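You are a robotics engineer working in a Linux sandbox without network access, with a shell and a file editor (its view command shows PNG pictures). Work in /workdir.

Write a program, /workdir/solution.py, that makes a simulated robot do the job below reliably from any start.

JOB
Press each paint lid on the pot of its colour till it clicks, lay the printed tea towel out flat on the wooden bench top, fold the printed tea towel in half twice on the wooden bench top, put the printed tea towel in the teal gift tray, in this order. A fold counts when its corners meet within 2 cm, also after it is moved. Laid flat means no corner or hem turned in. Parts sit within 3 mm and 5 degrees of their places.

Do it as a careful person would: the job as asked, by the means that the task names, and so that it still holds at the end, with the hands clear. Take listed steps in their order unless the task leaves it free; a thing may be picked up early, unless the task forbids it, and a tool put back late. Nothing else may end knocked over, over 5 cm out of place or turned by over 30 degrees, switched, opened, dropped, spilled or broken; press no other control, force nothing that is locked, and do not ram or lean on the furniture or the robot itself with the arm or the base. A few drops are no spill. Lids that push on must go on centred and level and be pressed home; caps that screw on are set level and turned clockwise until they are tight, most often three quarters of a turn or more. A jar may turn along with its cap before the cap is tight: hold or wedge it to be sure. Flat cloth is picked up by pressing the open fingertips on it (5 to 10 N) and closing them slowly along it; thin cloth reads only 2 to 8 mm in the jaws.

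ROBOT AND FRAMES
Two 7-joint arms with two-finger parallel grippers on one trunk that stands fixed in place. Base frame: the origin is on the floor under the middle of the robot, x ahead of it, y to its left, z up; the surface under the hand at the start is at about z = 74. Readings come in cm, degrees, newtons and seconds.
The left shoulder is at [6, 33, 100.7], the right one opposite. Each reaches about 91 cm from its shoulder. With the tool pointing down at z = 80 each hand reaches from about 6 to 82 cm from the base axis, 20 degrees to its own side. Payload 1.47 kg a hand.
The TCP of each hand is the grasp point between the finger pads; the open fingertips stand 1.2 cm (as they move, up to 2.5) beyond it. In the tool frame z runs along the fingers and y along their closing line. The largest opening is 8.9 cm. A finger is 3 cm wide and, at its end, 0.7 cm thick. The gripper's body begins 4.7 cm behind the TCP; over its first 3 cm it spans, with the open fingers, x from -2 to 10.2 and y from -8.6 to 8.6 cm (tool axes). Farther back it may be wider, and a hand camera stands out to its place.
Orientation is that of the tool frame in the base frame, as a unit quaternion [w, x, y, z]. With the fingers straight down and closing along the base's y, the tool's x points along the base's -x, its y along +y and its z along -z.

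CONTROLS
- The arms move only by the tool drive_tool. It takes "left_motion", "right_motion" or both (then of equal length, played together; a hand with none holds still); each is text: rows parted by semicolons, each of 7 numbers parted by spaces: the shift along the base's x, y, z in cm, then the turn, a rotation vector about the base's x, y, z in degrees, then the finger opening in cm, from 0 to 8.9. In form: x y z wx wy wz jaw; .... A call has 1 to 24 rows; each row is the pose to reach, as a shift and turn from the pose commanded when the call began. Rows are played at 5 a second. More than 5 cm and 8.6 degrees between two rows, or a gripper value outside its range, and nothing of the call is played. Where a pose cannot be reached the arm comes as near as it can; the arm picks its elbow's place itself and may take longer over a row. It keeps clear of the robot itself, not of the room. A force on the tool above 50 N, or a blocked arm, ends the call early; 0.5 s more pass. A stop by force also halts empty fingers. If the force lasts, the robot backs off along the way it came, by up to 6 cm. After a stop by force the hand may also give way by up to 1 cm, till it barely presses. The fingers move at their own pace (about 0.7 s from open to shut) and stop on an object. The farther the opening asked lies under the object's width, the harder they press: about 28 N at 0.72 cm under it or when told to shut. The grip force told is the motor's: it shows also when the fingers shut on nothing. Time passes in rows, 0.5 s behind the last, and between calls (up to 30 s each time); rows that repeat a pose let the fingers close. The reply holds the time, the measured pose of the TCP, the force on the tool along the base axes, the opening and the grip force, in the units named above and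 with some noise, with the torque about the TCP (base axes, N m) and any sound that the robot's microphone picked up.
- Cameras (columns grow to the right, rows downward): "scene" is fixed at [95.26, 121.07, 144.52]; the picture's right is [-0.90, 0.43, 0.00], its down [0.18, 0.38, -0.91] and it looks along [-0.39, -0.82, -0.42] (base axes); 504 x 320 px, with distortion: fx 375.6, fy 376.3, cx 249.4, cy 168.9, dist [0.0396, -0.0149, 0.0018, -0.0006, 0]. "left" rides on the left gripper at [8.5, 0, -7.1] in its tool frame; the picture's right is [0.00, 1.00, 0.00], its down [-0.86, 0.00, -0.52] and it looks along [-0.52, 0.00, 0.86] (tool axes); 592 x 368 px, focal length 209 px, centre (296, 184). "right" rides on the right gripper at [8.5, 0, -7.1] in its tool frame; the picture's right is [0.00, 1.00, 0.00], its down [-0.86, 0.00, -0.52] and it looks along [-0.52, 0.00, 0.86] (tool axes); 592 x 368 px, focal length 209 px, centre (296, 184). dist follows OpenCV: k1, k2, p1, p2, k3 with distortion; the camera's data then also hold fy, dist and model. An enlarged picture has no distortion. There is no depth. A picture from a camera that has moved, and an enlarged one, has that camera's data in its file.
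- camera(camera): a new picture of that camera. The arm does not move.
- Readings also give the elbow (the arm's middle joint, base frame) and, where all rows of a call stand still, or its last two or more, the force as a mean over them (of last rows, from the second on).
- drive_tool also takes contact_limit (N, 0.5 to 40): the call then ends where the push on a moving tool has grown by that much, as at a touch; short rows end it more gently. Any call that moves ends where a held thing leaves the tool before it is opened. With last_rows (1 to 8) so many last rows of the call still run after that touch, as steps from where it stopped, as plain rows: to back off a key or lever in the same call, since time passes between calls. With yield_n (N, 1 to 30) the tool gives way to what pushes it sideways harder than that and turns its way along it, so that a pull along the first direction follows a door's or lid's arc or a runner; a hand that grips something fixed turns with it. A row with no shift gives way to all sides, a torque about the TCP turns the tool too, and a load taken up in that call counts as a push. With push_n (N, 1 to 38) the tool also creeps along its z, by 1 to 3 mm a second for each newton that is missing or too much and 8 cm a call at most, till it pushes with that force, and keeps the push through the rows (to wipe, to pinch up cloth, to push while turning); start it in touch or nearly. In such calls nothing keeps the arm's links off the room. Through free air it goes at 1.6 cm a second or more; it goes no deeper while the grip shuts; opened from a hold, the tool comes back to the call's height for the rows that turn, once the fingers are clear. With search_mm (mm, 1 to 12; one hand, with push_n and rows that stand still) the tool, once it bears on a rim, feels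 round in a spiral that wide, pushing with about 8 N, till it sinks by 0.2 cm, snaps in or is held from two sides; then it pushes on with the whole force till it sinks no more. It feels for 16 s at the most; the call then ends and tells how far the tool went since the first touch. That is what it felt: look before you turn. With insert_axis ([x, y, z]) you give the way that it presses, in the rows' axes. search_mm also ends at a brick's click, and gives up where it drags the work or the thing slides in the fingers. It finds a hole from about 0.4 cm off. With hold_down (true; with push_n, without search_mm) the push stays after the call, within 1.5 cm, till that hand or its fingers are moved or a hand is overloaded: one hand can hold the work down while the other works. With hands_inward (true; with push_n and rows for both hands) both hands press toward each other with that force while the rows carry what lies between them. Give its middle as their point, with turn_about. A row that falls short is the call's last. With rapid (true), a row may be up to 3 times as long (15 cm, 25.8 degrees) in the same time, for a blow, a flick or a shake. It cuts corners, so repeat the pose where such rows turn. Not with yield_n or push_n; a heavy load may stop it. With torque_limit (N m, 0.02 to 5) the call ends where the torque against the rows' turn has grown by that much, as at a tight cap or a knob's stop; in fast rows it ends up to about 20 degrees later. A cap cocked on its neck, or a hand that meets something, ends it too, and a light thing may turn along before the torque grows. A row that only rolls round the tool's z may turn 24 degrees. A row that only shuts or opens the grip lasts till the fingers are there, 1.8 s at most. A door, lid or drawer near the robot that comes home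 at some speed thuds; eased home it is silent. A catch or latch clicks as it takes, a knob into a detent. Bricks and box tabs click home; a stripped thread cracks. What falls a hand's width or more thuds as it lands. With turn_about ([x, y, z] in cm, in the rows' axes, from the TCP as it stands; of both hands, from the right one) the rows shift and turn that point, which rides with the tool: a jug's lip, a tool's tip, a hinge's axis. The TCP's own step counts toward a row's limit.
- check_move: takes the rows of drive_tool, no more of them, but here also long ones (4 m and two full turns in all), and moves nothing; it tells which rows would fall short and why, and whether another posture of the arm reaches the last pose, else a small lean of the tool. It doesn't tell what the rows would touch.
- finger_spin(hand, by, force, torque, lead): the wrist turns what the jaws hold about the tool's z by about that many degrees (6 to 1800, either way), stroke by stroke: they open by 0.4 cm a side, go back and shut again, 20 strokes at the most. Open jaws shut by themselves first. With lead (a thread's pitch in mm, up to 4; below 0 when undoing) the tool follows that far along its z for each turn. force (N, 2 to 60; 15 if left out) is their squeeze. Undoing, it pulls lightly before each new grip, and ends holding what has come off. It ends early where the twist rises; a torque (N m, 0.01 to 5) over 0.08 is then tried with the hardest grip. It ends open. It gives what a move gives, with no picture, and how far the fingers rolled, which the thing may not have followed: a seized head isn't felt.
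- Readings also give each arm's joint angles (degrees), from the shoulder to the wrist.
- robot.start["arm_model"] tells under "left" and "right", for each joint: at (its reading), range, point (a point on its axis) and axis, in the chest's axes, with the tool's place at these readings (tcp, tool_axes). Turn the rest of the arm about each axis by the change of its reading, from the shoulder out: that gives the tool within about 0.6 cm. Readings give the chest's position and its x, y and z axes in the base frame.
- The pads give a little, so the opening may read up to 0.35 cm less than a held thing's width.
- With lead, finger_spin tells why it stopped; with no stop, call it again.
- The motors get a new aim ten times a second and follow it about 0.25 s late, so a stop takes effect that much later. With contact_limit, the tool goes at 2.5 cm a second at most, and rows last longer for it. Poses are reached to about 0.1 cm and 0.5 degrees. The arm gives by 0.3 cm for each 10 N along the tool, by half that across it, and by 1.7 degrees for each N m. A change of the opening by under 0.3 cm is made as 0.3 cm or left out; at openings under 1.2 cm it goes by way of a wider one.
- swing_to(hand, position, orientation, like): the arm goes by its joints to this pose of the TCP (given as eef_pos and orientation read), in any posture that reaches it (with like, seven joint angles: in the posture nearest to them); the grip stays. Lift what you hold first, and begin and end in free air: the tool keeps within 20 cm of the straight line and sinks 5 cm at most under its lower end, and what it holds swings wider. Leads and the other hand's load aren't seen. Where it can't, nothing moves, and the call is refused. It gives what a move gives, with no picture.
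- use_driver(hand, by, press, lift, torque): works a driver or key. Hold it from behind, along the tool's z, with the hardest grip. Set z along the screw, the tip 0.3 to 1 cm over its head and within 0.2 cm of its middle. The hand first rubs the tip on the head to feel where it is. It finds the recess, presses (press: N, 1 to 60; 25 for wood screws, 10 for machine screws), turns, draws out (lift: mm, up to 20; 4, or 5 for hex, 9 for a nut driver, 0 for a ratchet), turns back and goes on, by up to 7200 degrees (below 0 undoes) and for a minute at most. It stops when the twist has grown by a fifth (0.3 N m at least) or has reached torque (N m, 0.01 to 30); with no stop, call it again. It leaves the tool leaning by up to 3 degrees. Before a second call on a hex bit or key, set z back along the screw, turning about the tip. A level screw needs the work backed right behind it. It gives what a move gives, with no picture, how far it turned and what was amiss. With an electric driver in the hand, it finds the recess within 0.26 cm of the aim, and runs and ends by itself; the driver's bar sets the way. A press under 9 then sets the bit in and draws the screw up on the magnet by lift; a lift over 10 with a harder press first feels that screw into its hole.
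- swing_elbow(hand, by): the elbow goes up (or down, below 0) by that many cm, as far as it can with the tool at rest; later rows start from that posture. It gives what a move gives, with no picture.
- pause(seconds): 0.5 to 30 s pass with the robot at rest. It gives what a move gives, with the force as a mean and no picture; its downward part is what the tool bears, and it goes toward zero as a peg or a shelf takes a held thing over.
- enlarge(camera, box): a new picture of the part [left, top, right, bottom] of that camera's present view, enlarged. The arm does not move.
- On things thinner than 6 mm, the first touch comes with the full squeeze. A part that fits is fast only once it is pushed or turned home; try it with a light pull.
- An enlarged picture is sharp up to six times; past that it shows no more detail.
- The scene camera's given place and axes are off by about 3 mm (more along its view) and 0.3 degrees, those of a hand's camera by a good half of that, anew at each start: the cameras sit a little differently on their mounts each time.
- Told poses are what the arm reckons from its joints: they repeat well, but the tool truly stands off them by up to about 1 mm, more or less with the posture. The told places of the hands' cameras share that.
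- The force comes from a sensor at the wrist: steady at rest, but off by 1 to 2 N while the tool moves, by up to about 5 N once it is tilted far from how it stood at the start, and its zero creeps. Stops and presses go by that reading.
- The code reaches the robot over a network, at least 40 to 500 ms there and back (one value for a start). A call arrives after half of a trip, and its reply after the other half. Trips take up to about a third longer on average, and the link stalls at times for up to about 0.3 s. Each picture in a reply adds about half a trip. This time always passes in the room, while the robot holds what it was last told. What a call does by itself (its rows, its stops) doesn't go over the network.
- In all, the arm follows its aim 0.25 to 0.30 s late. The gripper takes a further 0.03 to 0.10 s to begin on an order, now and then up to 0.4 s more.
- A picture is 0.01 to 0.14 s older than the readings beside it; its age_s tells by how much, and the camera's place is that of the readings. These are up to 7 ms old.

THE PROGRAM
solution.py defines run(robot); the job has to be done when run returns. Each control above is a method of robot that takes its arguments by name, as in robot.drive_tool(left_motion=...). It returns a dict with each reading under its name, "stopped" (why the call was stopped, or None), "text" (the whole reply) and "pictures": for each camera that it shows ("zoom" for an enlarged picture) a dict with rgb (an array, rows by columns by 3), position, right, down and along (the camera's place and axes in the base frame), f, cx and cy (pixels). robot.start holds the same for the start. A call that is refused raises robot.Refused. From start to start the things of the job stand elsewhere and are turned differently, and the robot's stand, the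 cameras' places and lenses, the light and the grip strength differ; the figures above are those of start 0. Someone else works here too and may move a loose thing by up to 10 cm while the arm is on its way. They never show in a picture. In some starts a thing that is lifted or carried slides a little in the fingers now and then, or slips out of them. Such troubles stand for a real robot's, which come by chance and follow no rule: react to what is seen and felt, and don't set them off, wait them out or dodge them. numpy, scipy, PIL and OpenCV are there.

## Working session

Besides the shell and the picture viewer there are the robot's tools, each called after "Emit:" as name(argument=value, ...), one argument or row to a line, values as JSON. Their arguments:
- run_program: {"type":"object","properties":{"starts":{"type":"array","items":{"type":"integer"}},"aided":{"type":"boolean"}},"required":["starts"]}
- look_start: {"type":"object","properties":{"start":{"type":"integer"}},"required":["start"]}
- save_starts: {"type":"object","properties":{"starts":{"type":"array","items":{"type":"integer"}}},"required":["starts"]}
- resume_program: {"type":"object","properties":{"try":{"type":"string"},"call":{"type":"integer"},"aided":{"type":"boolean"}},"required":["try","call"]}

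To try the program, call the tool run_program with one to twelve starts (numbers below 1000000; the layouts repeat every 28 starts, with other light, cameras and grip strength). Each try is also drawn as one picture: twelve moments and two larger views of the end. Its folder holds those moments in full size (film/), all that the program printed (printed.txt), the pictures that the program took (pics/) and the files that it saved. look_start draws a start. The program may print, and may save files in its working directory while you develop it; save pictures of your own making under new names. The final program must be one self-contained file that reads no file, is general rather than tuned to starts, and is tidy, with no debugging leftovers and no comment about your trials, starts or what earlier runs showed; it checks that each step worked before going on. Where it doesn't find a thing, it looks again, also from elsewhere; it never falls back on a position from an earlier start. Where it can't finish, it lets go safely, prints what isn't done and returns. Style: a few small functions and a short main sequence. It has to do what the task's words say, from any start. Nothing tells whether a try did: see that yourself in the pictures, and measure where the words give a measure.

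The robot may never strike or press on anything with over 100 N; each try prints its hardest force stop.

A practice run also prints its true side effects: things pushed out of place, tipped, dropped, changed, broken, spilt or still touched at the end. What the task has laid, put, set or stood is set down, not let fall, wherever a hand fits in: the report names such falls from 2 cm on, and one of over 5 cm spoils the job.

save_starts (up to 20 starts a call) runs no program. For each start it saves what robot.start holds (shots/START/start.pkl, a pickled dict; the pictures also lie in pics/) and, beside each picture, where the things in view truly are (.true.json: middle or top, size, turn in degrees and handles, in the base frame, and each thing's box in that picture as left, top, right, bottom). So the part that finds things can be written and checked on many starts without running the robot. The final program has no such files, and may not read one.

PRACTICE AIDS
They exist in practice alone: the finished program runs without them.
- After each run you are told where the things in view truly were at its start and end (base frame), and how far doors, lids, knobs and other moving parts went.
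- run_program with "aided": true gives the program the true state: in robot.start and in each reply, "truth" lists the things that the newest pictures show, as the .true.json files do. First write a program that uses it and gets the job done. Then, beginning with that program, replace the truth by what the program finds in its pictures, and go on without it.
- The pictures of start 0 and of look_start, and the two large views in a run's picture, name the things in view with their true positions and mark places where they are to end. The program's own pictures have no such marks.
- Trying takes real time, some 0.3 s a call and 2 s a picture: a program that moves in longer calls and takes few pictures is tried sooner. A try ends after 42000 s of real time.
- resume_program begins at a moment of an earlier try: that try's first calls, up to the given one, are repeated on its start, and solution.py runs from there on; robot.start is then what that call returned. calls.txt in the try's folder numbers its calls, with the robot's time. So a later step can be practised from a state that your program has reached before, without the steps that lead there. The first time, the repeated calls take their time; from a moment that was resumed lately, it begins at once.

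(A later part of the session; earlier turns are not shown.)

```bash
cd /workdir && cat src/cloth.py
```

```text
X, Y = np.eye(2)
FACING = {"left": 270.0, "right": 90.0}
CROSSWISE = {"left": 180.0, "right": 90.0}
IN_FILE = {"left": 270.0, "right": 270.0}
BITES, GAP, HEM, INSET, LAYER = (3.0, 3.4, 3.8), 1.2, 2.1, 1.5, 0.13
LET_FALL = (1.3, 0, 0), (2, 0, 0), (2.7, 0, 0.1), (3.4, 0, 0.3), (3.4, 0, 0.8), (3.4, 0, 2), (3.4, 0, 5)
PAT_DOWN = (1.3, 0, 0), (2.3, 0, 0.5), (3.4, 0, 0.9), (3.4, 0, 0.9), (2.4, 1, 0.8), (1.4, 2, 0.2), (1.4, 2, 0), (1.4, 2, 1), (1.4, 2, 5.5)
Bite = collections.namedtuple("Bite", "xy out yaw")
Edge = collections.namedtuple("Edge", "across yaws insets layers length")
LOOSE_EDGES = [Edge(across, yaws, {"left": 2.5, "right": 2.5}, 1, LONG) for across, yaws in ((Y, FACING), (toward(22), IN_FILE))]
SINGLE_EDGE = Edge(Y, FACING, {"left": INSET, "right": INSET}, 1, LONG)
DOUBLE_EDGE = Edge(X, IN_FILE, {"left": 3.5, "right": 1.8}, 2, SHORT)


def right_of(v):
    return vec(v[1], -v[0])


def raised(p, by):
    return p + vec(0, 0, by, 0, 0, 0)


def level_reach(hand, p, limit=63.8):
    """The pose, leaning as far as it takes to reach it, but so that both fingertips stay on one level."""
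    way = toward(p[3]) * np.sign(toward(p[3]) @ (p[:2] - SHOULDER[hand][:2]))
    p = p.copy()
    for _ in range(15):
        if stretch(hand, p) > limit:
            p += vec(0, 0, 0.04, 0, *(2 * way))
    return reachable(hand, p, limit + 0.4)


def abreast(middle, height, span, yaws=FACING, across=Y, reach=reachable):
    """Poses for both hands; across points from the right one to the left one."""
    return {h: reach(h, pose(middle + SIDE[h] * across * span / 2, TOP + height, yaws[h] + heading(across) - 90)) for h in HANDS}


def leaning(lean):
    """A way to reach that starts from this lean."""
    def reach(hand, p):
        return level_reach(hand, p + vec(0, 0, 0, 0, *lean), 61.8)
    return reach


def paired(*place):
    """Poses for both hands that lean alike, so that the wrists keep apart."""
    return abreast(*place, reach=leaning(abreast(*place)["left"][4:]))


def over(hand, xy, height, yaw=180.0):
    return {hand: reachable(hand, pose(xy, TOP + height, yaw))}


def apart(bot):
    return norm(bot.pose("left")[:3] - bot.pose("right")[:3])


def carry(bot, *stations, **options):
    """Takes the hands through the stations and makes sure that they got there."""
    stopped = bot.follow({h: [s[h] for s in stations] for h in stations[0]}, **options)["stopped"]
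    if stopped or bot.misses(stations[-1]):
        raise Setback(stopped or "a hand fell short")


class Bench:
    """The bench's near edge, the tray, and the middle of the free lane to the right of it."""

    def __init__(self, bot):
        self.bot = bot
        for xy in ((48, 25), (40, 40), (55, 30), (45, 15)):
            self.post = over("left", xy, 42)
            carry(bot, self.post, jaw=OPEN)
            pic = bot.look("left")
            if self.find_tray(pic):
                break
        else:
            raise Setback("the tray is not to be seen")
        self.lane = np.clip(0, self.tray[1] - 45, self.tray[1] - 39)
        scene = Scene(pic, TOP, ((10, self.lane - 5), (60, self.lane + 22)))
        self.edge = np.median(scene.xy[np.argmax(ndi.binary_opening(scene.wood, iterations=3) | scene.cloth, 0), 0, 0])
        self.area = vec(self.edge, self.lane - 27), vec(self.edge + 76, self.tray[1] + 24)

    def find_tray(self, *pics):
        """The tray is what shows teal both on the level of its rim and on that of its foot."""
        levels = [(Scene(pic, TOP), Scene(pic, TOP + TRAY_HEIGHT)) for pic in pics]
        teal = ndi.binary_opening(np.any([foot.teal & rim.teal for foot, rim in levels], 0), iterations=2)
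        if not teal.any():
            return False
        middle, size, angle = cv2.minAreaRect(np.float32(levels[0][0].xy[largest(ndi.binary_dilation(teal, iterations=20), teal) & teal]))
        log("TRAYSEEN", vec(*middle), vec(*size), angle, TRUTH.get("towel tray", {}).get("top"), TRUTH.get("towel tray", {}).get("yaw"))
        if abs(np.sort(size) - TRAY_SIZE).max() > 2.5:
            return False
        self.tray, self.tray_way = vec(*middle), toward(nearest_turn(angle + 90 * (size[1] > size[0]), 90, 180))
        return True

    def free(self, xy, margin):
        """Whether these places keep that far from the bench's edge and the tray's walls."""
        beyond_wall = (abs((xy - self.tray) @ np.array([right_of(self.tray_way), self.tray_way]).T) - TRAY_SIZE / 2).max(-1)
        return (abs(beyond_wall) > margin) & (xy > self.area[0] + margin - (2.5, 0)).all(-1)

    def has_room(self, bite, opening):
        middle, half = bite.xy + bite.out * opening / 2, toward(bite.yaw + 90) * (opening / 2 + 0.3)
        return self.free(np.linspace(middle - half, middle + half), 1.9).all()

    def see(self, hand, around=None, radius=9, height=0.2):
        if around is None:
            return Scene(self.bot.look(hand), TOP + height, self.area)
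        return Scene(self.bot.look(hand), TOP + height, (np.maximum(around - radius, self.area[0]), around + radius), 0.1 if radius < 15 else 0.2)

    def overview(self):
        carry(self.bot, self.post | over("right", (self.edge + 27, self.lane - 6.5), 38, 90), jaw=OPEN)
        self.find_tray(self.bot.look("left"))
        return self.see("right")

    def ends_below(self, guesses, across):
        """Each hand's close view of its end of an edge, and the way from the right one to the left one."""
        seen = {h: self.see(h, xy, height=0.3).ends(across)[h] for h, xy in guesses.items()}
        return seen, unit(seen["left"] - seen["right"])


def pinch(bot, bench, bites, opening, thickness, base=0.0, force=7):
    """One fingertip holds the cloth down at the bite; the other comes from farther out, that much lower, and ploughs it up."""
    def touching(bite, jaw):
        height = base + thickness * (1 - min(jaw, 3) / 6)
        return pose(bite.xy + bite.out * jaw / 2, TOP + 0.05 + height, bite.yaw, -bite.out * np.degrees(thickness / max(jaw, 3)))

    def at(h, jaw):
        hardest = max((raised(touching(bites[h], j), 2) for j in (0, 3, opening)), key=lambda p: stretch(h, p))
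        return advance(touching(bites[h], jaw) + level_reach(h, hardest) - hardest, TIP - tip_length(jaw))

    if not all(bench.has_room(bite, opening) for bite in bites.values()):
        raise Setback("no room for the fingers")
    carry(bot, *({h: reachable(h, raised(at(h, opening), z), 64.2) for h in bites} for z in (8, 3.5, 1.5)), jaw=opening)
    zero = {h: bot.force(h)[2] for h in bites}
    carry(bot, {h: at(h, opening) for h in bites}, step=0.4)
    for _ in range(4):
        press = {h: bot.force(h)[2] - zero[h] for h in bites}
        give = {h: vec(0, 0, np.clip((press[h] - force) / 33, -force / 30, 0.6)) for h in bites}
        if min(press.values()) > 0.6 * force - 2.7:
            break
        bot.play({h: [[*give[h], 0, 0, 0, opening]] for h in bites})
    log("PRESS", *press.values())
    if max(press.values()) > 35:
        raise Setback("the fingers stand on something")
    bot.play({h: [[*(tcp(at(h, jaw)) - tcp(at(h, opening)) + give[h]), *(rotation(at(h, jaw)) * rotation(at(h, opening)).inv()).as_rotvec(degrees=True), jaw]
                  for jaw in (*np.arange(opening, 1.3, -0.5), 0)] for h in bites})
    bot.follow({h: [level_reach(h, pose(b.xy, TOP + 2.7 + thickness, b.yaw))] for h, b in bites.items()}, step=1.5)
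    return all(0.15 < bot.width(h) < 2.5 for h in bites)


def release(bot, out, steps, hands=HANDS):
    """Opens outward only, so that the hem between the fingers falls that way; steps give opening, advance and rise."""
    rows = {}
    for h in hands:
        way, back = rotation(bot.pose(h)).apply([[0, 1, 0], [0, 0, -1]])
        way, back = way * np.sign(way[:2] @ out), back if back[0] < 0 else vec(0, 0, 1)
        rows[h] = [[*(way * jaw / 2 + vec(*out, 0) * ahead + back * max(rise, -way[2] * jaw)), 0, 0, 0, jaw] for jaw, ahead, rise in steps]
    bot.play(rows)


def grip_spots(bench, scene, hand):
    points = scene.xy[ndi.distance_transform_edt(scene.cloth) * scene.cell > 2.6]
    return points[bench.free(points, 5.2) & (abs(norm(points - SHOULDER[hand][:2]) - 49) < 29) & (SIDE[hand] * (points[:, 1] - bench.lane) > -20)]


def take_anywhere(bot, bench, scene, hand, away_from):
    """Pinches the top layer as far from that point as the hand can."""
    spots = grip_spots(bench, scene, hand)
    if not len(spots):
        raise Setback("the towel is out of reach")
    spot = spots[np.argmax(norm(spots - away_from))]
    yaw = heading(spot - SHOULDER[hand][:2]) + 180
    if stretch(hand, pose(spot, TOP + 3)) < 63.8:
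        yaw = nearest_turn(heading(spot - away_from) + 90, 180, 180)
    for opening in (4.0, 5.5):
        if pinch(bot, bench, {hand: Bite(spot - toward(yaw + 90) * opening / 2, toward(yaw + 90), yaw)}, opening, 0, 0.3):
            return
    raise Setback("the fingers did not get the towel")


def take_corner(bot, bench, hand, corner, depth, yaw):
    bite = Bite(corner.xy + corner.short * INSET + corner.long * depth, -corner.long, nearest_turn(heading(corner.short), yaw, 180))
    held = bench.has_room(bite, depth + GAP) and pinch(bot, bench, {hand: bite}, depth + GAP, LAYER)
    zoom(bot, [hand], "corner")
    return held


def drop_end(bot, hand):
    carry(bot, over(hand, bot.pose(hand), 2.5, bot.pose(hand)[3]), step=3)
    bot.play({hand: [[0, 0, rise, 0, 0, 0, 3.5] for rise in (0, 3, 7)]})


def fetch(bot, bench):
    """The left hand brings the towel into the lane. Returns the right hand's view of it and where it was let go."""
    for offset in (8, -12, 24):
        carry(bot, over("left", bench.tray + (15, offset), 30, 270) | over("right", (bench.edge + 22, bench.lane - 32), 30, 90))
        scene = bench.see("left", height=2)
        if len(grip_spots(bench, scene, "left")):
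            break
    take_anywhere(bot, bench, scene, "left", scene.points().mean(0) + (10, 10))
    end = vec(bench.edge + 50, bench.lane + 22)
    carry(bot, over("left", bot.pose("left")[:2] - (4, 4), 36), over("left", (bench.edge + 5, bench.lane + 2), 46))
    carry(bot, over("left", end, 8), step=3.5)
    drop_end(bot, "left")
    carry(bot, bench.post | over("right", (bench.edge + 20, bench.lane + 3), 23, 90), jaw=OPEN)
    scene = bench.see("right")
    log("FETCHED", TW())
    return scene, end


def trail(bot, bench, scene, away_from):
    """The right hand drags the towel up over the bench's edge, so that a corner comes last. Returns how far it went."""
    start, end = vec(bench.edge - 5, min(bench.lane + 10, 0)), vec(bench.edge + 57, bench.lane - 13)
    take_anywhere(bot, bench, scene, "right", away_from)
    carry(bot, over("right", bot.pose("right"), 15), over("right", (bench.edge + 13, bench.lane), 50), over("right", start, 58))
    carry(bot, over("right", start, 44), over("right", (start + end) / 2, 20), over("right", end, 8), over("right", end - (17, 9), 17), step=4.2)
    bot.relax("right")
    return start, end


def take_tip(bot, bench, start, end):
    """The left hand takes the trailing corner, if that is far enough from the right one."""
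    for depth in BITES:
        carry(bot, over("left", start + (17, 0), 23, 270), jaw=OPEN)
        scene = bench.see("left", start + (17, -7), 22)
        if scene.area() < 10:
            return False
        tip = scene.farthest(start - end)
        inward = unit(scene.points()[norm(scene.points() - tip) < 8].mean(0) - tip)
        seen = [c for c in scene.corners() if norm(c.xy - tip) < 4]
        log("TIP", depth, norm(tip - end), [(np.round(c.xy, 1).tolist(), round(c.flaw, 2)) for c in scene.corners(1)], bot.width("right"), DIST(bot.pose("right")), DIST(vec(*tip, TOP)))
        if norm(tip - end) < 42:
            return False
        if take_corner(bot, bench, "left", seen[0] if seen else Corner(tip - right_of(inward) * INSET, inward, right_of(inward), 1), depth, 240):
            return True
    return False


def take_diagonal(bot, bench, scene):
    scene, end = (scene, scene.points().mean(0)) if len(grip_spots(bench, scene, "right")) else fetch(bot, bench)
    for _ in range(4):
        start, end = trail(bot, bench, scene, end)
        if take_tip(bot, bench, start, end):
            return
        carry(bot, bench.post | over("right", end - (10, 0), 6), jaw={"left": OPEN})
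        drop_end(bot, "right")
        scene = bench.overview()
    raise Setback("no two opposite corners found")


def take_ear(bot, bench):
    """Laid down by its diagonal the towel shows its other corners; the right hand changes to the one next to the left hand."""
    span, y, near = apart(bot), bench.lane - 3, max(bench.edge + 6, 29)
    carry(bot, abreast(vec(near + 22, y), 33, span, CROSSWISE))
    carry(bot, *(abreast(vec(near + x, y), z, span, CROSSWISE) for x, z in ((33, 32), (6, 7), (0, 4.5))), step=4)
    bot.play({"right": [[0, 0, rise, 0, 0, 0, 3.5] for rise in (0, 3, 7)]})
    hold = bot.pose("left")[:2]
    for depth in BITES:
        carry(bot, over("right", hold + (24, -19), 24, 90), jaw=OPEN)
        scene = bench.see("right", hold + (28, -12), 22)
        points = scene.points()
        ear = points[np.argmax(points @ toward(25) - 3 * (norm(points - hold) - SHORT).clip(0))]
        short = unit(hold - ear)
        log("EARS", ear, norm(hold - ear), [(np.round(c.xy, 1).tolist(), round(c.flaw, 2), round(heading(c.short) - heading(short))) for c in scene.corners(1)], DIST(bot.pose("left")), DIST(vec(*ear, TOP)))
        if norm(ear - hold) < 21:
            break
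        seen = [c for c in scene.corners() if norm(c.xy - ear) < 6 and c.short @ short > 0.6]
        if take_corner(bot, bench, "right", seen[0] if seen else Corner(ear, -right_of(short), short, 1), depth, 160):
            return
    raise Setback("the fingers did not get the corner")


def pull_taut(bot, bench, yaws, limit):
    """Returns the span at which the held edge is taut, and how it twists the left hand."""
    middle, span = vec(bench.edge + 14, bench.lane + 2), np.clip(apart(bot), 23, 26)
    carry(bot, abreast(middle, 27, span, yaws))
    slack, twist = bot.force("left")[1], bot.state["left_ft_torque"][2]
    while span < limit and slack - bot.force("left")[1] < 4:
        span += 2.5 if span < 27 else 1.2
        carry(bot, abreast(middle, 27, span, yaws))
    log("NOTE U%.1f/%.1f/%.2f" % (span, slack - bot.force("left")[1], bot.state["left_ft_torque"][2] - twist))
    return min(span, limit, SHORT - 2 * INSET), bot.state["left_ft_torque"][2] - twist


def edge_bites(edge, ends, depth):
    across = unit(ends["left"] - ends["right"])
    way = right_of(across)
    return {h: Bite(ends[h] - SIDE[h] * across * edge.insets[h] + way * depth, -way, edge.yaws[h] + heading(way)) for h in HANDS}


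def within_grasp(bench, edge, ends):
    line = ends["left"] - ends["right"]
    return (unit(line) @ edge.across > 0.85 and 17 < norm(line) - sum(edge.insets.values()) < SHORT
            and all(bench.has_room(bite, BITES[0] + GAP) and 23.5 < norm(bite.xy - SHOULDER[h][:2]) < 77 for h, bite in edge_bites(edge, ends, BITES[0]).items()))


def take_edge(bot, bench, scene, edge):
    """Lifts all layers of the edge by its two ends. Returns how far its hem reaches beyond the fingers."""
    def above(depth, height):
        return {h: level_reach(h, pose(b.xy, TOP + height, b.yaw)) for h, b in edge_bites(edge, ends, depth).items()}

    across = scene.axis(edge.across)
    ends = scene.ends(across)
    for depth in np.add(BITES, 0.2 * (edge.layers - 1)):
        carry(bot, above(depth, 10), jaw=OPEN)
        ends, across = bench.ends_below(ends, across)
        log("ENDS", edge.layers, depth, *ends.values(), TW())
        if not within_grasp(bench, edge, ends):
            raise Setback("the edge is out of shape")
        held = pinch(bot, bench, edge_bites(edge, ends, depth), depth + GAP, *((LAYER,) if edge.layers == 1 else (V['thick'], 0, V['force'])))
        if held and edge.layers > 1:
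            carry(bot, above(depth + 4, 8), step=2.5)
            left = [bench.see(h, b.xy).cover(b.xy) for h, b in edge_bites(edge, ends, 1.5).items()]
            log("BEHIND", left)
            held = max(left) < 0.3
        zoom(bot, HANDS, "edge")
        log("HELD", held, *[bot.width(h) for h in HANDS], TW())
        if held:
            return HEM + depth - BITES[0]
        carry(bot, above(depth - 0.6, 1.5), above(depth - 0.6, 0.25 + LAYER * edge.layers), step=1.5)
        release(bot, -right_of(across), LET_FALL)
    raise Setback("the fingers did not get the whole edge")


def set_down(bot, goal, out):
    carry(bot, *({h: p + vec(*(-back * out), rise, 0, 0, 0) for h, p in goal.items()} for back, rise in ((2, 3), (0, 1.2), (0, 0.4), (0, 0))), step=2.5)


def comb_out(bot, bench, yaws, span):
    """Hangs the towel in front of the bench, draws it up over the edge and lays it down at full length."""
    def with_margin(hand, p):
        ahead = vec(*(2.7 * way), 0, 0, 0, 0)
        return reachable(hand, p + ahead, 63.6) - ahead

    length, tail = LONG - HEM, vec(max(bench.edge + 4, 27), bench.lane)
    too_far = norm(tail + (LONG, span / 2) - SHOULDER["left"][:2]) - 80
    tail[1] += np.clip(too_far, 0, 2)
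    way = toward(np.clip(1.5 * (too_far - 4), 0, 4.5))
    grip = span, yaws, -right_of(way)
    front, end = tail - way * (tail[0] - bench.edge + 5), tail + way * length
    carry(bot, abreast(front + (15, 2), 30, span - 1, {h: (bot.pose(h)[3] + yaws[h]) / 2 for h in HANDS}), abreast(front, LONG + 2, *grip))
    carry(bot, *(abreast(xy, z, *grip) for xy, z in ((front, LONG - 10), (front + 31 * way, 7), (end - 6 * way, 4))), step=3.8)
    set_down(bot, abreast(end, 0.85, *grip, with_margin), way)
    release(bot, way, PAT_DOWN)
    log("COMBED", tail, TW())


def loose_edge(bench, scene):
    """A short edge that the hands can take, with an end that the print shows to be a corner."""
    for edge in LOOSE_EDGES if scene.area() > 0.62 * LONG * SHORT else ():
        across = scene.axis(edge.across)
        ends = scene.ends(across)
        known = any(norm(c.xy - end) < 3 and abs(c.short @ across) > 0.8 for c in scene.corners(0.6) for end in ends.values())
        if known and within_grasp(bench, edge, ends):
            return edge


def flatten(bot, bench):
    passes = 0
    for turn in range(10):
        scene = bench.overview()
        edge = passes < 3 and loose_edge(bench, scene)
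        log("VIEW_flat", turn, scene.lies_flat(), edge and heading(edge.across), scene.cloth.sum() * 0.04 / 1680, TW(), [(np.round(c.xy, 1).tolist(), round(c.flaw, 2)) for c in scene.corners(1)])
        if scene.lies_flat() and within_grasp(bench, SINGLE_EDGE, scene.ends(scene.axis(Y))):
            return scene
        LATE(bot)
        passes = passes + 1 if edge else 0
        if edge:
            take_edge(bot, bench, scene, edge)
            comb_out(bot, bench, edge.yaws, pull_taut(bot, bench, edge.yaws, SHORT - sum(edge.insets.values()))[0])
        else:
            take_diagonal(bot, bench, scene)
            take_ear(bot, bench)
            span, twist = pull_taut(bot, bench, CROSSWISE, SHORT - 2)
            comb_out(bot, bench, FACING | {"left": 90 if twist < 0 and span > 25 else 270}, span)
    raise Setback("the towel does not lie flat")


def hang_up(bot, edge, place):
    """Lifts the towel clear, turns the held edge along the bench's edge and takes it to that place in front of it."""
    left, right = (bot.pose(h)[:2] for h in HANDS)
    middle, angle, span = (left + right) / 2, heading(left - right), apart(bot)
    carry(bot, *(paired(middle + (place - middle) * k, edge.length + 2 * k, span, edge.yaws, toward(angle + (90 - angle) * k)) for k in np.linspace(0, 1, 6)), step=3.5)


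def fold(bot, bench, scene, edge, y, aside):
    """Draws the towel over the bench's edge by this edge, then brings that back onto the trailing one, so far to the left of it."""
    hem = take_edge(bot, bench, scene, edge)
    span, half, front = apart(bot), edge.length / 2, vec(bench.edge - 5, y)
    tail = vec(max(bench.edge + 6, 30), y)
    hang_up(bot, edge, front)
    bot.look("scene"); log("HANG", TW())
    arc = (front, edge.length - 10), (tail + X * (1.6 * half - 2.5), half - 3), (tail + X * (half - 2), half - 4.5), (tail + X * 15, 13)
    carry(bot, *(abreast(xy, height, span, edge.yaws) for xy, height in arc), step=2.8)
    width = span + sum(edge.insets.values())
    ends, across = bench.ends_below({h: tail + SIDE[h] * Y * width / 2 for h in HANDS}, Y)
    log("TAILS", tail, *ends.values(), width, TW())
    surplus = norm(ends["left"] - ends["right"]) - width
    if abs(surplus) > 3:
        raise Setback("the lower half is out of shape")
    middle = edge_bites(edge, ends, hem)["right"].xy + across * (span / 2 + aside + surplus / 2 * (edge.layers == 1))
    carry(bot, abreast(middle + right_of(across) * 6, 7, span, edge.yaws, across), step=2.8)
    set_down(bot, abreast(middle, 0.25 + 2 * LAYER * edge.layers + V["drop"], span, edge.yaws, across, level_reach), -right_of(across))
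    zoom(bot, HANDS, "down")
    log("DOWN", *[bot.pose(h)[:2] for h in HANDS], TW())
    release(bot, -right_of(across), LET_FALL)
    carry(bot, abreast(middle, 10, span, edge.yaws, across), jaw=OPEN)
    after, _ = bench.ends_below(ends, across)
    zoom(bot, HANDS, "laid")
    log("LAID", *after.values(), TW())
    carry(bot, bench.post | over("right", tail + X * half / 2, 22), jaw=OPEN)
    bench.find_tray(bot.look("left"))
    scene = bench.see("right", height=2 * LAYER * edge.layers)
    log("FOLDED", vec(*cv2.minAreaRect(np.float32(scene.points()))[1]), scene.area(), TW())
    return scene


def press_crease(bot, scene):
    """Sets the first fold with the fingertips, so that it cannot roll."""
    ends = scene.ends(-scene.axis(Y))
    across = unit(ends["right"] - ends["left"])
    middle = (ends["right"] + ends["left"]) / 2 - right_of(across) * 0.6
    for aside in (-4, 4):
        for heights, step in (((4.5, 2), 4), ((0.3, 0, -0.05), 0.8), ((4.5,), 3)):
            carry(bot, *(abreast(middle + across * aside, z, 21.5, dict.fromkeys(HANDS, 180), across, level_reach) for z in heights), jaw=3, step=step)
            log("CREASE", *[bot.force(h)[2] for h in HANDS])


def put_in_tray(bot, bench, scene):
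    """Takes the folded towel by its first fold and draws it over the tray's wall, so low that its layers keep lying on each other."""
    way, points = scene.axis(Y), scene.points()
    middle = right_of(way) * np.percentile(points @ right_of(way), (2, 98)).mean()
    front = np.max(points[abs((points - middle) @ right_of(way)) < 1.5] @ way)
    bite = Bite(middle + way * (front - V["bite"]), way, heading(way) + 90)
    log("QUARTER", bite.xy, heading(way), TW())
    carry(bot, over("right", bite.xy + (8, -30), 16, 180))
    held = pinch(bot, bench, {"left": bite}, V["bite"] + GAP, V["thick4"])
    zoom(bot, ["left"], "spine")
    log("SPINEHELD", bot.width("left"), 0, TW())
    if not held:
        raise Setback("the fingers did not get the folded towel")
    way, yaw = bench.tray_way, heading(bench.tray_way) + 90
    carry(bot, over("left", bite.xy - 2 * way, 7, bite.yaw), over("left", bench.tray - 17 * way, 8.5, yaw), step=2)
    bot.look("scene"); bot.look("left"); log("HUNG", TW())
    carry(bot, *(over("left", bench.tray + ahead * way, height, yaw) for ahead, height in ((-8, 8), (0, 7))), step=2)
    bot.look("scene"); bot.look("left"); log("HUNG", TW())
    carry(bot, *(over("left", bench.tray + ahead * way, height, yaw) for ahead, height in ((7, 5), (9, 3), (9, 1.8))), step=2)
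    bot.look("left"); log("DOWN", TW())
    release(bot, way, LET_FALL, ["left"])


def let_go(bot, bench):
    """Lays down in the lane whatever the hands still hold, and lifts them clear."""
    def lift(hands):
        bot.follow({h: [reachable(h, raised(bot.pose(h), max(0, TOP + 14 - bot.pose(h)[2])) + vec(0, SIDE[h] * aside, 0, 0, 0, 0)) for aside in (0, 10)] for h in hands})

    for h in HANDS:
        bot.relax(h)
    holding = [h for h in HANDS if bot.jaw[h] == 0 and bot.width(h) > 0.08]
    if holding and max(bot.pose(h)[2] for h in holding) > TOP + 8:
        middle = np.mean([bot.pose(h)[:2] for h in HANDS], 0)
        spread = {h: (bot.pose(h)[:2] - middle) * min(1, 45 / apart(bot)) for h in HANDS}
        bot.follow({h: [reachable(h, pose(vec(bench.edge + ahead, bench.lane + 3) + spread[h], TOP + height, bot.pose(h)[3]))
                        for ahead, height in ((16, 42), (36, 25), (36, 5))] for h in HANDS})
    bot.fingers(HANDS, 4)
    lift(HANDS)


def pack_towel(bot, bench, scene=None):
    scene = scene or flatten(bot, bench)
    scene = fold(bot, bench, scene, SINGLE_EDGE, np.clip(-16, bench.lane, bench.tray[1] - 39), -0.5)
    finish(bot, bench, scene)


def finish(bot, bench, scene):
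    if V["press"]:
        press_crease(bot, scene)
        carry(bot, bench.post | over("right", scene.points().mean(0), 22), jaw=OPEN)
        scene = bench.see("right")
        log("CREASED", TW())
    scene = fold(bot, bench, scene, DOUBLE_EDGE, min(bench.lane + 6, bench.tray[1] - 35), 0)
    put_in_tray(bot, bench, scene)
    carry(bot, over("left", bench.tray + (0, 2), 22, 270) | over("right", (bench.edge + 20, bench.lane - 5), 24), jaw=OPEN)
    bot.look("left"); log("END", TW())
```

```bash
cd /workdir && cat src/base.py src/geom.py src/clothsee.py src/dev.py src/devcloth.py src/e9.py src/e16.py src/e19.py; cat tools/mk.sh
```

```text
import collections
import contextlib
import itertools

import cv2
import numpy as np
from scipy import ndimage as ndi
from scipy.spatial.transform import Rotation as Rot

HANDS = ("left", "right")
OTHER = {"left": "right", "right": "left"}
SIDE = {"left": 1.0, "right": -1.0}
SHOULDER = {"left": np.array([6.0, 33.0, 100.7]), "right": np.array([6.0, -33.0, 100.7])}
OPEN = 8.9
TOP = 74.0
TIP = 2.45
STRAIGHT = 23.0
DOWN = Rot.from_matrix(np.diag([-1.0, 1.0, -1.0]))


def vec(*a):
    return np.array(a, float)


def norm(v):
    return np.linalg.norm(v, axis=-1)


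def unit(v):
    return v / max(norm(v), 1e-9)


def heading(v):
    return np.degrees(np.arctan2(v[1], v[0]))


def toward(angle):
    return vec(np.cos(np.radians(angle)), np.sin(np.radians(angle)))


def nearest_turn(angle, near, period=360):
    return near + (angle - near + period / 2) % period - period / 2


def tip_length(jaw):
    """How far the fingertips stand beyond the TCP at this opening."""
    return np.sqrt(5.5 ** 2 - (jaw / 2 - 0.9) ** 2) - 3.0


def pose(xy, z, yaw=180.0, lean=(0.0, 0.0)):
    """Fingertip place, turn about the tool and the lean of the fingers (degrees toward base x and y)."""
    return vec(xy[0], xy[1], z, yaw, lean[0], lean[1])


def rotation(p):
    return Rot.from_rotvec([p[5], -p[4], 0], degrees=True) * Rot.from_euler("z", p[3], degrees=True) * DOWN


def pointing(p):
    tilt = np.radians(norm(p[4:]))
    return vec(*(unit(p[4:]) * np.sin(tilt)), -np.cos(tilt))


def advance(p, distance):
    return p + vec(*(distance * pointing(p)), 0, 0, 0)


def tcp(p):
    return advance(p, -TIP)[:3]


def stretch(hand, p):
    """Distance from shoulder to wrist; the straight arm spans 64.9 cm."""
    z = pointing(p)
    v = p[:3] - (24.7 + TIP) * z - SHOULDER[hand]
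    return np.hypot(v @ z, norm(v - (v @ z) * z) - 7.6)


def reachable(hand, p, limit=62.5):
    """The pose, leaning toward or away from the shoulder as far as it takes to reach it."""
    p = p.copy()
    out = p[:2] - SHOULDER[hand][:2]
    p[4:] -= unit(out) * max(0, 19 - norm(out) - 0.5 * (p[2] - TOP)) / 0.3
    for _ in range(40):
        if stretch(hand, p) > limit:
            p[4:] += 2 * unit(out)
    return p


class Setback(Exception):
    """A step did not work; the scene has to be looked at again."""


class Bot:
    def __init__(self, robot):
        self.robot = robot
        self.state = robot.start
        self.jaw = {h: min(OPEN, robot.start[h + "_width"]) if robot.start[h + "_finger_force"] < 3 else 0.0 for h in HANDS}

    def pose(self, h):
        w, x, y, z = self.state[h + "_orientation"]
        turn = Rot.from_quat([x, y, z, w])
        z = turn.apply([0, 0, 1])
        lean = unit(z[:2]) * np.degrees(np.arccos(np.clip(-z[2], -1, 1)))
        ahead = (Rot.from_rotvec([lean[1], -lean[0], 0], degrees=True).inv() * turn).apply([-1, 0, 0])
        tip = vec(*self.state[h + "_eef_pos"]) + TIP * z
        wound = 180 + SIDE[h] * self.state[h + "_joint angles"][6] + heading(tip - SHOULDER[h])
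        return pose(tip, tip[2], nearest_turn(heading(ahead), wound), lean)

    def force(self, h):
        return vec(*self.state[h + "_wrist_force"])

    def width(self, h):
        return self.state[h + "_width"]

    def heard(self, *sounds):
        return any(s in line for line in self.state["text"].splitlines() if line.startswith("heard") for s in sounds)

    def play(self, rows, **options):
        text = {h + "_motion": "; ".join(" ".join("%.3f" % v for v in r) for r in rs) for h, rs in rows.items()}
        self.state = self.robot.drive_tool(**text, **options)
        self.jaw.update({h: rs[-1][6] for h, rs in rows.items()})
        return self.state

    def follow(self, paths, jaw=None, step=4.5, turn=8.0, **options):
        """Move the hands together through their lists of poses."""
        dense = {h: [self.pose(h)] for h in paths}
        count = 0
        for goals in zip(*paths.values()):
            legs = {h: (dense[h][-1], g) for h, g in zip(paths, goals)}
            n = int(max(max(norm(b[:3] - a[:3]) / step, norm(tcp(b) - tcp(a)) / 4.7, norm(b[3:] - a[3:]) / turn) for a, b in legs.values())) + 1
            while max((rotation(a + (b - a) * (i + 1) / n) * rotation(a + (b - a) * i / n).inv()).magnitude() for a, b in legs.values() for i in (0, n - 1)) > np.radians(turn + 0.4):
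                n += 1
            for h, (a, b) in legs.items():
                dense[h] += [a + (b - a) * i / n for i in range(1, n + 1)]
            count += n
        jaws = jaw if isinstance(jaw, dict) else dict.fromkeys(paths, jaw)
        for first in range(0, count, 24):
            rows = {}
            for h, ps in dense.items():
                j = self.jaw[h] if jaws.get(h) is None else jaws[h]
                rows[h] = [[*(tcp(p) - tcp(ps[first])), *(rotation(p) * rotation(ps[first]).inv()).as_rotvec(degrees=True), j] for p in ps[first + 1:first + 25]]
            if self.play(rows, **options)["stopped"] or self.misses({h: ps[:first + 25][-1] for h, ps in dense.items()}):
                break
        return self.state

    def misses(self, poses):
        return any(norm(self.pose(h)[:3] - p[:3]) > 2.5 for h, p in poses.items())

    def go(self, h, *poses, **kw):
        return self.follow({h: poses}, **kw)

    def settle(self, h, goal):
        for _ in range(4):
            if norm(self.pose(h)[:2] - goal[:2]) > 0.04:
                self.go(h, goal)

    def shift(self, h, by, **kw):
        return self.go(h, self.pose(h) + vec(*by, 0, 0, 0), **kw)

    def fingers(self, hands, *jaws, **options):
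        return self.play({h: [[0, 0, 0, 0, 0, 0, j] for j in jaws] for h in hands}, **options)

    def relax(self, h):
        """Brings the elbow up, and back if it has bent through the straight posture."""
        joints = vec(*self.state[h + "_joint angles"])
        with contextlib.suppress(self.robot.Refused):
            if joints[3] < STRAIGHT:
                like = joints + (STRAIGHT - joints[3]) * vec(0, -1.1, 0, 2, 0, -0.9, 0)
                self.state = self.robot.swing_to(hand=h, position=self.state[h + "_eef_pos"], orientation=self.state[h + "_orientation"], like=like.tolist())
            self.state = self.robot.swing_elbow(hand=h, by=15)

    def look(self, cam, box=None):
        if box is None:
            return self.robot.camera(camera=cam)["pictures"][cam]
        return self.robot.enlarge(camera=cam, box=[int(round(b)) for b in box])["pictures"]["zoom"]


def project(pic, points):
    d = np.asarray(points, float) - pic["position"]
    depth = np.maximum(d @ pic["along"], 1e-3)
    return np.stack([pic["cx"] + pic["f"] * (d @ pic["right"]) / depth,
                     pic["cy"] + pic["f"] * (d @ pic["down"]) / depth], -1) - 0.5


def locate(pic, pixels, z):
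    """Where the rays of these pixels meet the level plane at height z."""
    px = np.asarray(pixels, float) + 0.5
    ray = (pic["along"] + (px[..., :1] - pic["cx"]) / pic["f"] * pic["right"]
           + (px[..., 1:] - pic["cy"]) / pic["f"] * pic["down"])
    return pic["position"] + ray * (z - pic["position"][2]) / np.minimum(ray[..., 2:], -1e-3)


def sample(image, pixels):
    px = np.float32(pixels)
    return cv2.remap(image, px[..., 0], px[..., 1], cv2.INTER_LINEAR)


def lab(rgb):
    return cv2.cvtColor(np.float32(rgb) / 255, cv2.COLOR_RGB2Lab)


class Plan:
    """A picture redrawn as seen from above on the level z; rows run along x, columns along y."""

    def __init__(self, pic, z, low, high, cell):
        self.low, self.cell = np.asarray(low, float), cell
        x, y = np.meshgrid(*(np.arange(a, b, cell) for a, b in zip(low, high)), indexing="ij")
        self.xy = np.dstack([x, y])
        px = project(pic, np.dstack([x, y, np.full(x.shape, z)]))
        self.rgb = sample(np.float32(pic["rgb"]), px)
        self.seen = sample(np.ones(pic["rgb"].shape[:2], np.float32), px) > 0.99

    def around(self, image, radius):
        """The image's values at this distance from each cell, in 16 directions."""
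        shifts = [toward(a) * radius / self.cell for a in np.arange(16) * 22.5]
        return np.array([cv2.warpAffine(image, np.float32([[1, 0, -v], [0, 1, -u]]), image.shape[1::-1]) for u, v in shifts])

    def peaks(self, score, least, apart):
        """Cells where the score peaks, the best one last."""
        top = (score == ndi.maximum_filter(score, int(2 * apart / self.cell))) & (score > least)
        return sorted(zip(*np.nonzero(top)), key=lambda i: score[i])


def maximise(score, guess, spread, rounds=12, count=300):
    """Cross-entropy search; score rates a whole array of candidates at once."""
    random = np.random.default_rng(0)
    best, cover = np.asarray(guess, float), np.diag(np.square(spread, dtype=float))
    for _ in range(rounds):
        tries = np.vstack([best, random.multivariate_normal(best, cover, count)])
        elite = tries[np.argsort(-score(tries))[:count // 8]]
        cover = 0.3 * cover + 0.7 * np.cov(elite.T)
        best = elite[0]
    return best


LONG, SHORT = 48.0, 35.0
STARS = np.array([(2.67 + 10.67 * i, 3.5 + 7 * j) for i in range(2) for j in range(2)])
HEARTS = np.array([(8, 7), (8, 14), (18.67, 7)])
TRAY_SIZE, TRAY_HEIGHT = vec(22.5, 30), 3.5
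BENCH_AREA = (10, -70), (105, 75)
Corner = collections.namedtuple("Corner", "xy long short flaw")


def largest(mask, weight=None):
    """The connected part of the mask that holds the most weight."""
    parts, count = ndi.label(mask)
    totals = ndi.sum(mask if weight is None else weight, parts, range(1, count + 1))
    return parts == 1 + np.argmax(totals) if count and max(totals) > 0 else mask & False


def flooded(rgb, inside, outside):
    """The inside, grown up to the sharpest edges that part it from the outside."""
    return cv2.watershed(np.uint8(rgb), np.int32(np.where(inside, 2, outside))) == 2


def shades(rgb):
    return np.moveaxis(np.log(cv2.GaussianBlur(np.float32(rgb), (0, 0), 0.8) + 5), -1, 0)


def wood_colour(pic):
    """Warmth (red over blue) and blue of the bench top, which is the warmest large thing in the picture."""
    r, g, b = shades(pic["rgb"])
    brown = (r > 4.3) & (abs(r - b - 0.42) < 0.22) & (abs(r - g - 0.24) < 0.12)
    if not brown.any():
        raise Setback("the bench is not to be seen")
    wood = brown & (r - b > np.percentile((r - b)[brown], 90) - 0.12)
    return np.median((r - b)[wood]), np.median(b[wood])


class Scene(Plan):
    """Wood, tray and towel as one picture shows them on the level z."""

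    def __init__(self, pic, z=TOP, area=BENCH_AREA, cell=0.2):
        super().__init__(pic, z, *area, cell)
        r, g, b = shades(self.rgb)
        warmth, blue = wood_colour(pic)
        self.clear = self.seen & (np.maximum(r, b) > 4.3)
        self.wood = self.clear & (r - b > warmth - 0.15) & (r - g < 0.45)
        self.teal = self.seen & (g - r > 0.35) & (b - g < 0.3)
        stars = self.clear & (b - g > 0.2) & (b - r > 0.3) & (g - r < 1.3 * (b - g))
        hearts = self.clear & (r - g > 0.4) & (r - g > 2.8 * (g - b))
        blue = np.median(b[self.wood]) if self.wood.mean() > 0.1 else blue
        paleness = np.where(self.clear & (r - b < warmth - 0.1) & (g - r < 0.2), (warmth - r + b).clip(max=0.4) + b - blue, 0)
        pale, marks = paleness > 0.8, stars | hearts
        sure = ndi.binary_closing(pale | marks, iterations=2)
        cloth = ndi.binary_opening(sure | flooded(self.rgb, sure, paleness < 0.25) & (paleness > 0.45), iterations=2)
        self.cloth = ndi.binary_fill_holes(largest(cloth, pale & ndi.maximum_filter(marks, int(5 / cell))))
        self.stars, self.hearts = self.middles(self.clear & (b - g > 0.12) & (b - r > 0.18)), self.middles(hearts)

    def middles(self, marks):
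        _, _, stats, middles = cv2.connectedComponentsWithStats(np.uint8(marks & self.cloth))
        return self.low + self.cell * middles[1:, ::-1][stats[1:, -1] * self.cell ** 2 > 1.3]

    def area(self):
        return self.cloth.sum() * self.cell ** 2

    def points(self):
        if self.area() < 4:
            raise Setback("the towel is not to be seen")
        return self.xy[self.cloth]

    def farthest(self, direction):
        return self.points()[np.argmax(self.points() @ direction)]

    def axis(self, near):
        """The way of the outline's sides that is nearest to this one."""
        return toward(nearest_turn(cv2.minAreaRect(np.float32(self.points()))[2], heading(near), 90))

    def at(self, mask, xy):
        return ndi.map_coordinates(mask, ((np.atleast_2d(xy) - self.low) / self.cell).T, order=0)

    def cover(self, xy):
        return self.cloth[norm(self.xy - xy) < 1.2].mean()

    def corner(self, u, v, near=None):
        """The corner of the outline between the sides that face u and v."""
        points = self.points()
        points = points[norm(points - (self.farthest(u + v) if near is None else near)) < 3.5]
        return u * np.percentile(points @ u, 98) + v * np.percentile(points @ v, 98)

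    def ends(self, across):
        """The ends of the side that runs this way from the right hand to the left one."""
        return {h: self.corner(-right_of(across), SIDE[h] * across) for h in HANDS}

    def frames(self):
        """For each star, taken as a corner star, the corner that the print implies and the ways of its long and short edge."""
        for star, heart, turn in itertools.product(self.stars, self.hearts, (1, -1)):
            if 5.2 < norm(heart - star) < 7.4:
                angle = heading(heart - star) - turn * heading(HEARTS[0] - STARS[0])
                axes = np.array([toward(angle), toward(angle + 90 * turn)])
                pairs = [(due, min(seen - star, key=lambda mark: norm(mark - due)))
                         for marks, seen in ((STARS[1:], self.stars), (HEARTS, self.hearts)) for due in (marks - STARS[0]) @ axes]
                angle += np.mean([nearest_turn(heading(mark) - heading(due), 0) for due, mark in pairs if norm(mark - due) < 1.7])
                axes = np.array([toward(angle), toward(angle + 90 * turn)])
                yield star - STARS[0] @ axes, axes

    def flaw(self, xy, axes):
        """How much the outline differs from a square corner here; the tip weighs most."""
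        spots = np.mgrid[-3:5:0.25, -3:5:0.25].reshape(2, -1).T
        depth, places = spots.min(1), xy + spots @ axes
        wrong = np.where(depth > 0, ~self.at(self.cloth, places), self.at(self.cloth | ~self.seen, places))
        return np.sum(wrong * (abs(depth) > 0.6) / (1 + norm(spots) / 2)) / 16

    def corners(self, limit=0.25):
        """The towel's own corners that lie open on the bench."""
        found = []
        for c in sorted((Corner(xy, *axes, self.flaw(xy, axes)) for xy, axes in self.frames()), key=lambda c: c.flaw):
            if c.flaw < limit and all(norm(c.xy - f.xy) > 6 for f in found):
                found.append(c._replace(xy=self.corner(-c.long, -c.short, c.xy)))
        return found

    def tips(self):
        """The four ends of the outline's diagonals, in order round it."""
        return np.array([self.farthest(toward(heading(self.axis((1, 0))) + a)) for a in (45, 135, 225, 315)])

    def lies_flat(self):
        """Whether the whole print shows, with full sides and a margin beyond each corner star."""
        if len(self.stars) < 25 or self.area() < LONG * SHORT:
            return False
        sides = list(zip(self.tips(), np.roll(self.tips(), -1, 0), (LONG, SHORT, LONG, SHORT)))
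        gaps = ndi.distance_transform_edt(~self.cloth) * self.cell
        return all(norm(a - b) > full - 2 and self.at(gaps, np.linspace(a, b)).max() < 1.6 and norm(self.stars - a).min() > 2.8 for a, b, full in sides)


import os as _os, time as _time, json as _json, traceback as _tb
try:
    START = int(_os.getcwd().split("start")[-1].split("_")[0])
except ValueError:
    START = -1
TRUTH = {}
CAP = [4500]


def log(*a):
    a = [np.round(x, 2).tolist() if isinstance(x, (np.ndarray, float, np.floating)) else x for x in a]
    if START < 0:
        print(*a)
        return
    with open("log.txt", "a") as f:
        print(*a, file=f)


class Spy:
    """Logs every call."""
    def __init__(self, robot):
        self._r = robot
        self.start = robot.start
        self.n = 0
        self.k = 0
        self.t0 = _time.time()
        TRUTH.update({t["name"]: t for t in robot.start.get("truth", [])})
        self.Refused = robot.Refused

    def __getattr__(self, name):
        f = getattr(self._r, name)

        def call(**kw):
            if _time.time() - self.t0 > CAP[0]:
                raise TimeoutError("cap")
            try:
                rep = f(**kw)
            except Exception as e:
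                log("EXC", name, kw, repr(e))
                raise
            self.n += 1
            TRUTH.update({t["name"]: t for t in rep.get("truth", [])})
            head = "#%d [%.0f]" % (self.n, _time.time() - self.t0)
            if name in ("camera", "enlarge"):
                tw = {t["name"]: t for t in rep.get("truth", [])}.get("printed tea towel", {})
                log(head, "PIC", self.k, *kw.values(), tw.get("own_corners", ""), tw.get("lies_open", ""), tw.get("top_z", ""))
                if "truth" in rep:
                    _json.dump(rep["truth"], open("truth%03d.json" % self.k, "w"))
                self.k += 1
            elif "time_s" in rep:
                b = Bot.__new__(Bot); b.state = rep
                hs = [h for h in HANDS if h + "_motion" in kw or kw.get("hand") == h]
                known = ("eef_pos", "orientation", "wrist_force", "ft_torque", "width", "finger_force", "joint angles", "elbow", "mean force", "joints allow")
                extra = [l for l in rep["text"].split("\n") if not l.startswith(("chest", "time_s", "stopped")) and not any(k in l.split(":")[0] for k in known)]
                log(head, "t=%.1f" % rep["time_s"], "" if name == "drive_tool" else name,
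                    *["%s n=%d %s F%s w%.2f j7=%d |" % (h[0], kw.get(h + "_motion", "").count(";") + 1, np.round(b.pose(h), 2).tolist(), b.force(h).tolist(), b.width(h), rep[h + "_joint angles"][6]) for h in hs],
                    {k: v for k, v in kw.items() if "motion" not in k} or "", (rep["stopped"] or "")[:160], extra or "")
            return rep
        return call


V = {"drop": 0.6, "bite": 4.0, "thick4": 0.4, "thick": 0.18, "force": 15, "press": 1}


def TW():
    t = TRUTH.get("printed tea towel", {})
    if "own_corners" not in t:
        return ""
    c = np.array(t["own_corners"])
    return "TW " + " ".join("(%.1f %.1f %.1f)" % (p[0], p[1], p[2] - 74) for p in c) + " xy %.1f xyz %.1f open %s top %.1f" % (
        norm((c[:, None] - c)[..., :2]).max(), norm(c[:, None] - c).max(), t.get("lies_open"), t["top_z"] - 74)


def DIST(p):
    return norm(np.array(TRUTH.get("printed tea towel", {}).get("own_corners", [[0, 0, 0]])) - p[:3]).round(1)


def zoom(bot, hands, tag):
    for h in hands:
        bot.look(h, (166, 130, 426, 292))
    log("Z_" + tag, *[bot.width(h) for h in hands])


def GOOD_ENOUGH(turn):
    return turn >= 3 and TRUTH.get("printed tea towel", {}).get("lies_open", 0) >= 0.93


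def LATE(bot):
    if _time.time() - getattr(bot.robot, "t0", 1e18) > CAP[0] - 1500:
        raise TimeoutError("late")

STARTS = [113, 141, 116, 144, 132, 160, 137, 165, 139, 119, 136, 125]

def main(robot):
    bot = Bot(Spy(robot))
    k = STARTS.index(START) if START in STARTS else 0
    V.update(drop=[1.6, 2.8][k % 2], hang=[13.6, 12.2][k // 2 % 2])
    log("VARIANT", V)
    bench = Bench(bot)
    log("BENCH", bench.edge, bench.lane, TRUTH["wooden bench top"]["top"][0] - 40)
    paints = PaintSet(bot)
    if any(t["centre"][1] > bench.lane - 23 for n, t in TRUTH.items() if "paint lid" in n):
        paints.survey(COLOURS)
    for colour in [c for c, p in paints.lids.items() if p[1] > bench.lane - 23]:
        for yaw in (180, 180, 260):
            try:
                shut_pot(bot, paints, colour, yaw)
                break
            except Setback as trouble:
                log("SETBACK", colour, trouble)
                paints.lids.pop(colour, None)
    for _ in range(4):
        try:
            pack_towel(bot, bench)
            break
        except Setback as trouble:
            log("SETBACK", trouble, [f.name for f in _tb.extract_tb(trouble.__traceback__)][2:])
            let_go(bot, bench)


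def run(robot):
    try:
        main(robot)
    except Exception:
        log(_tb.format_exc())


def run(robot):
    try:
        bot = Bot(Spy(robot))
        bench = Bench(bot)
        V.update(lean=30, drop=0.3)
        pack_towel(bot, bench, bench.overview())
    except Exception:
        log(_tb.format_exc())


def run(robot):
    try:
        bot = Bot(Spy(robot))
        bench = Bench(bot)
        finish(bot, bench, bench.see("right", height=0.3))
    except Exception:
        log(_tb.format_exc())
#!/bin/sh
cd /workdir/src && cat base.py geom.py dev.py lidsee.py lids.py clothsee.py devcloth.py cloth.py $1.py > ../solution.py
```

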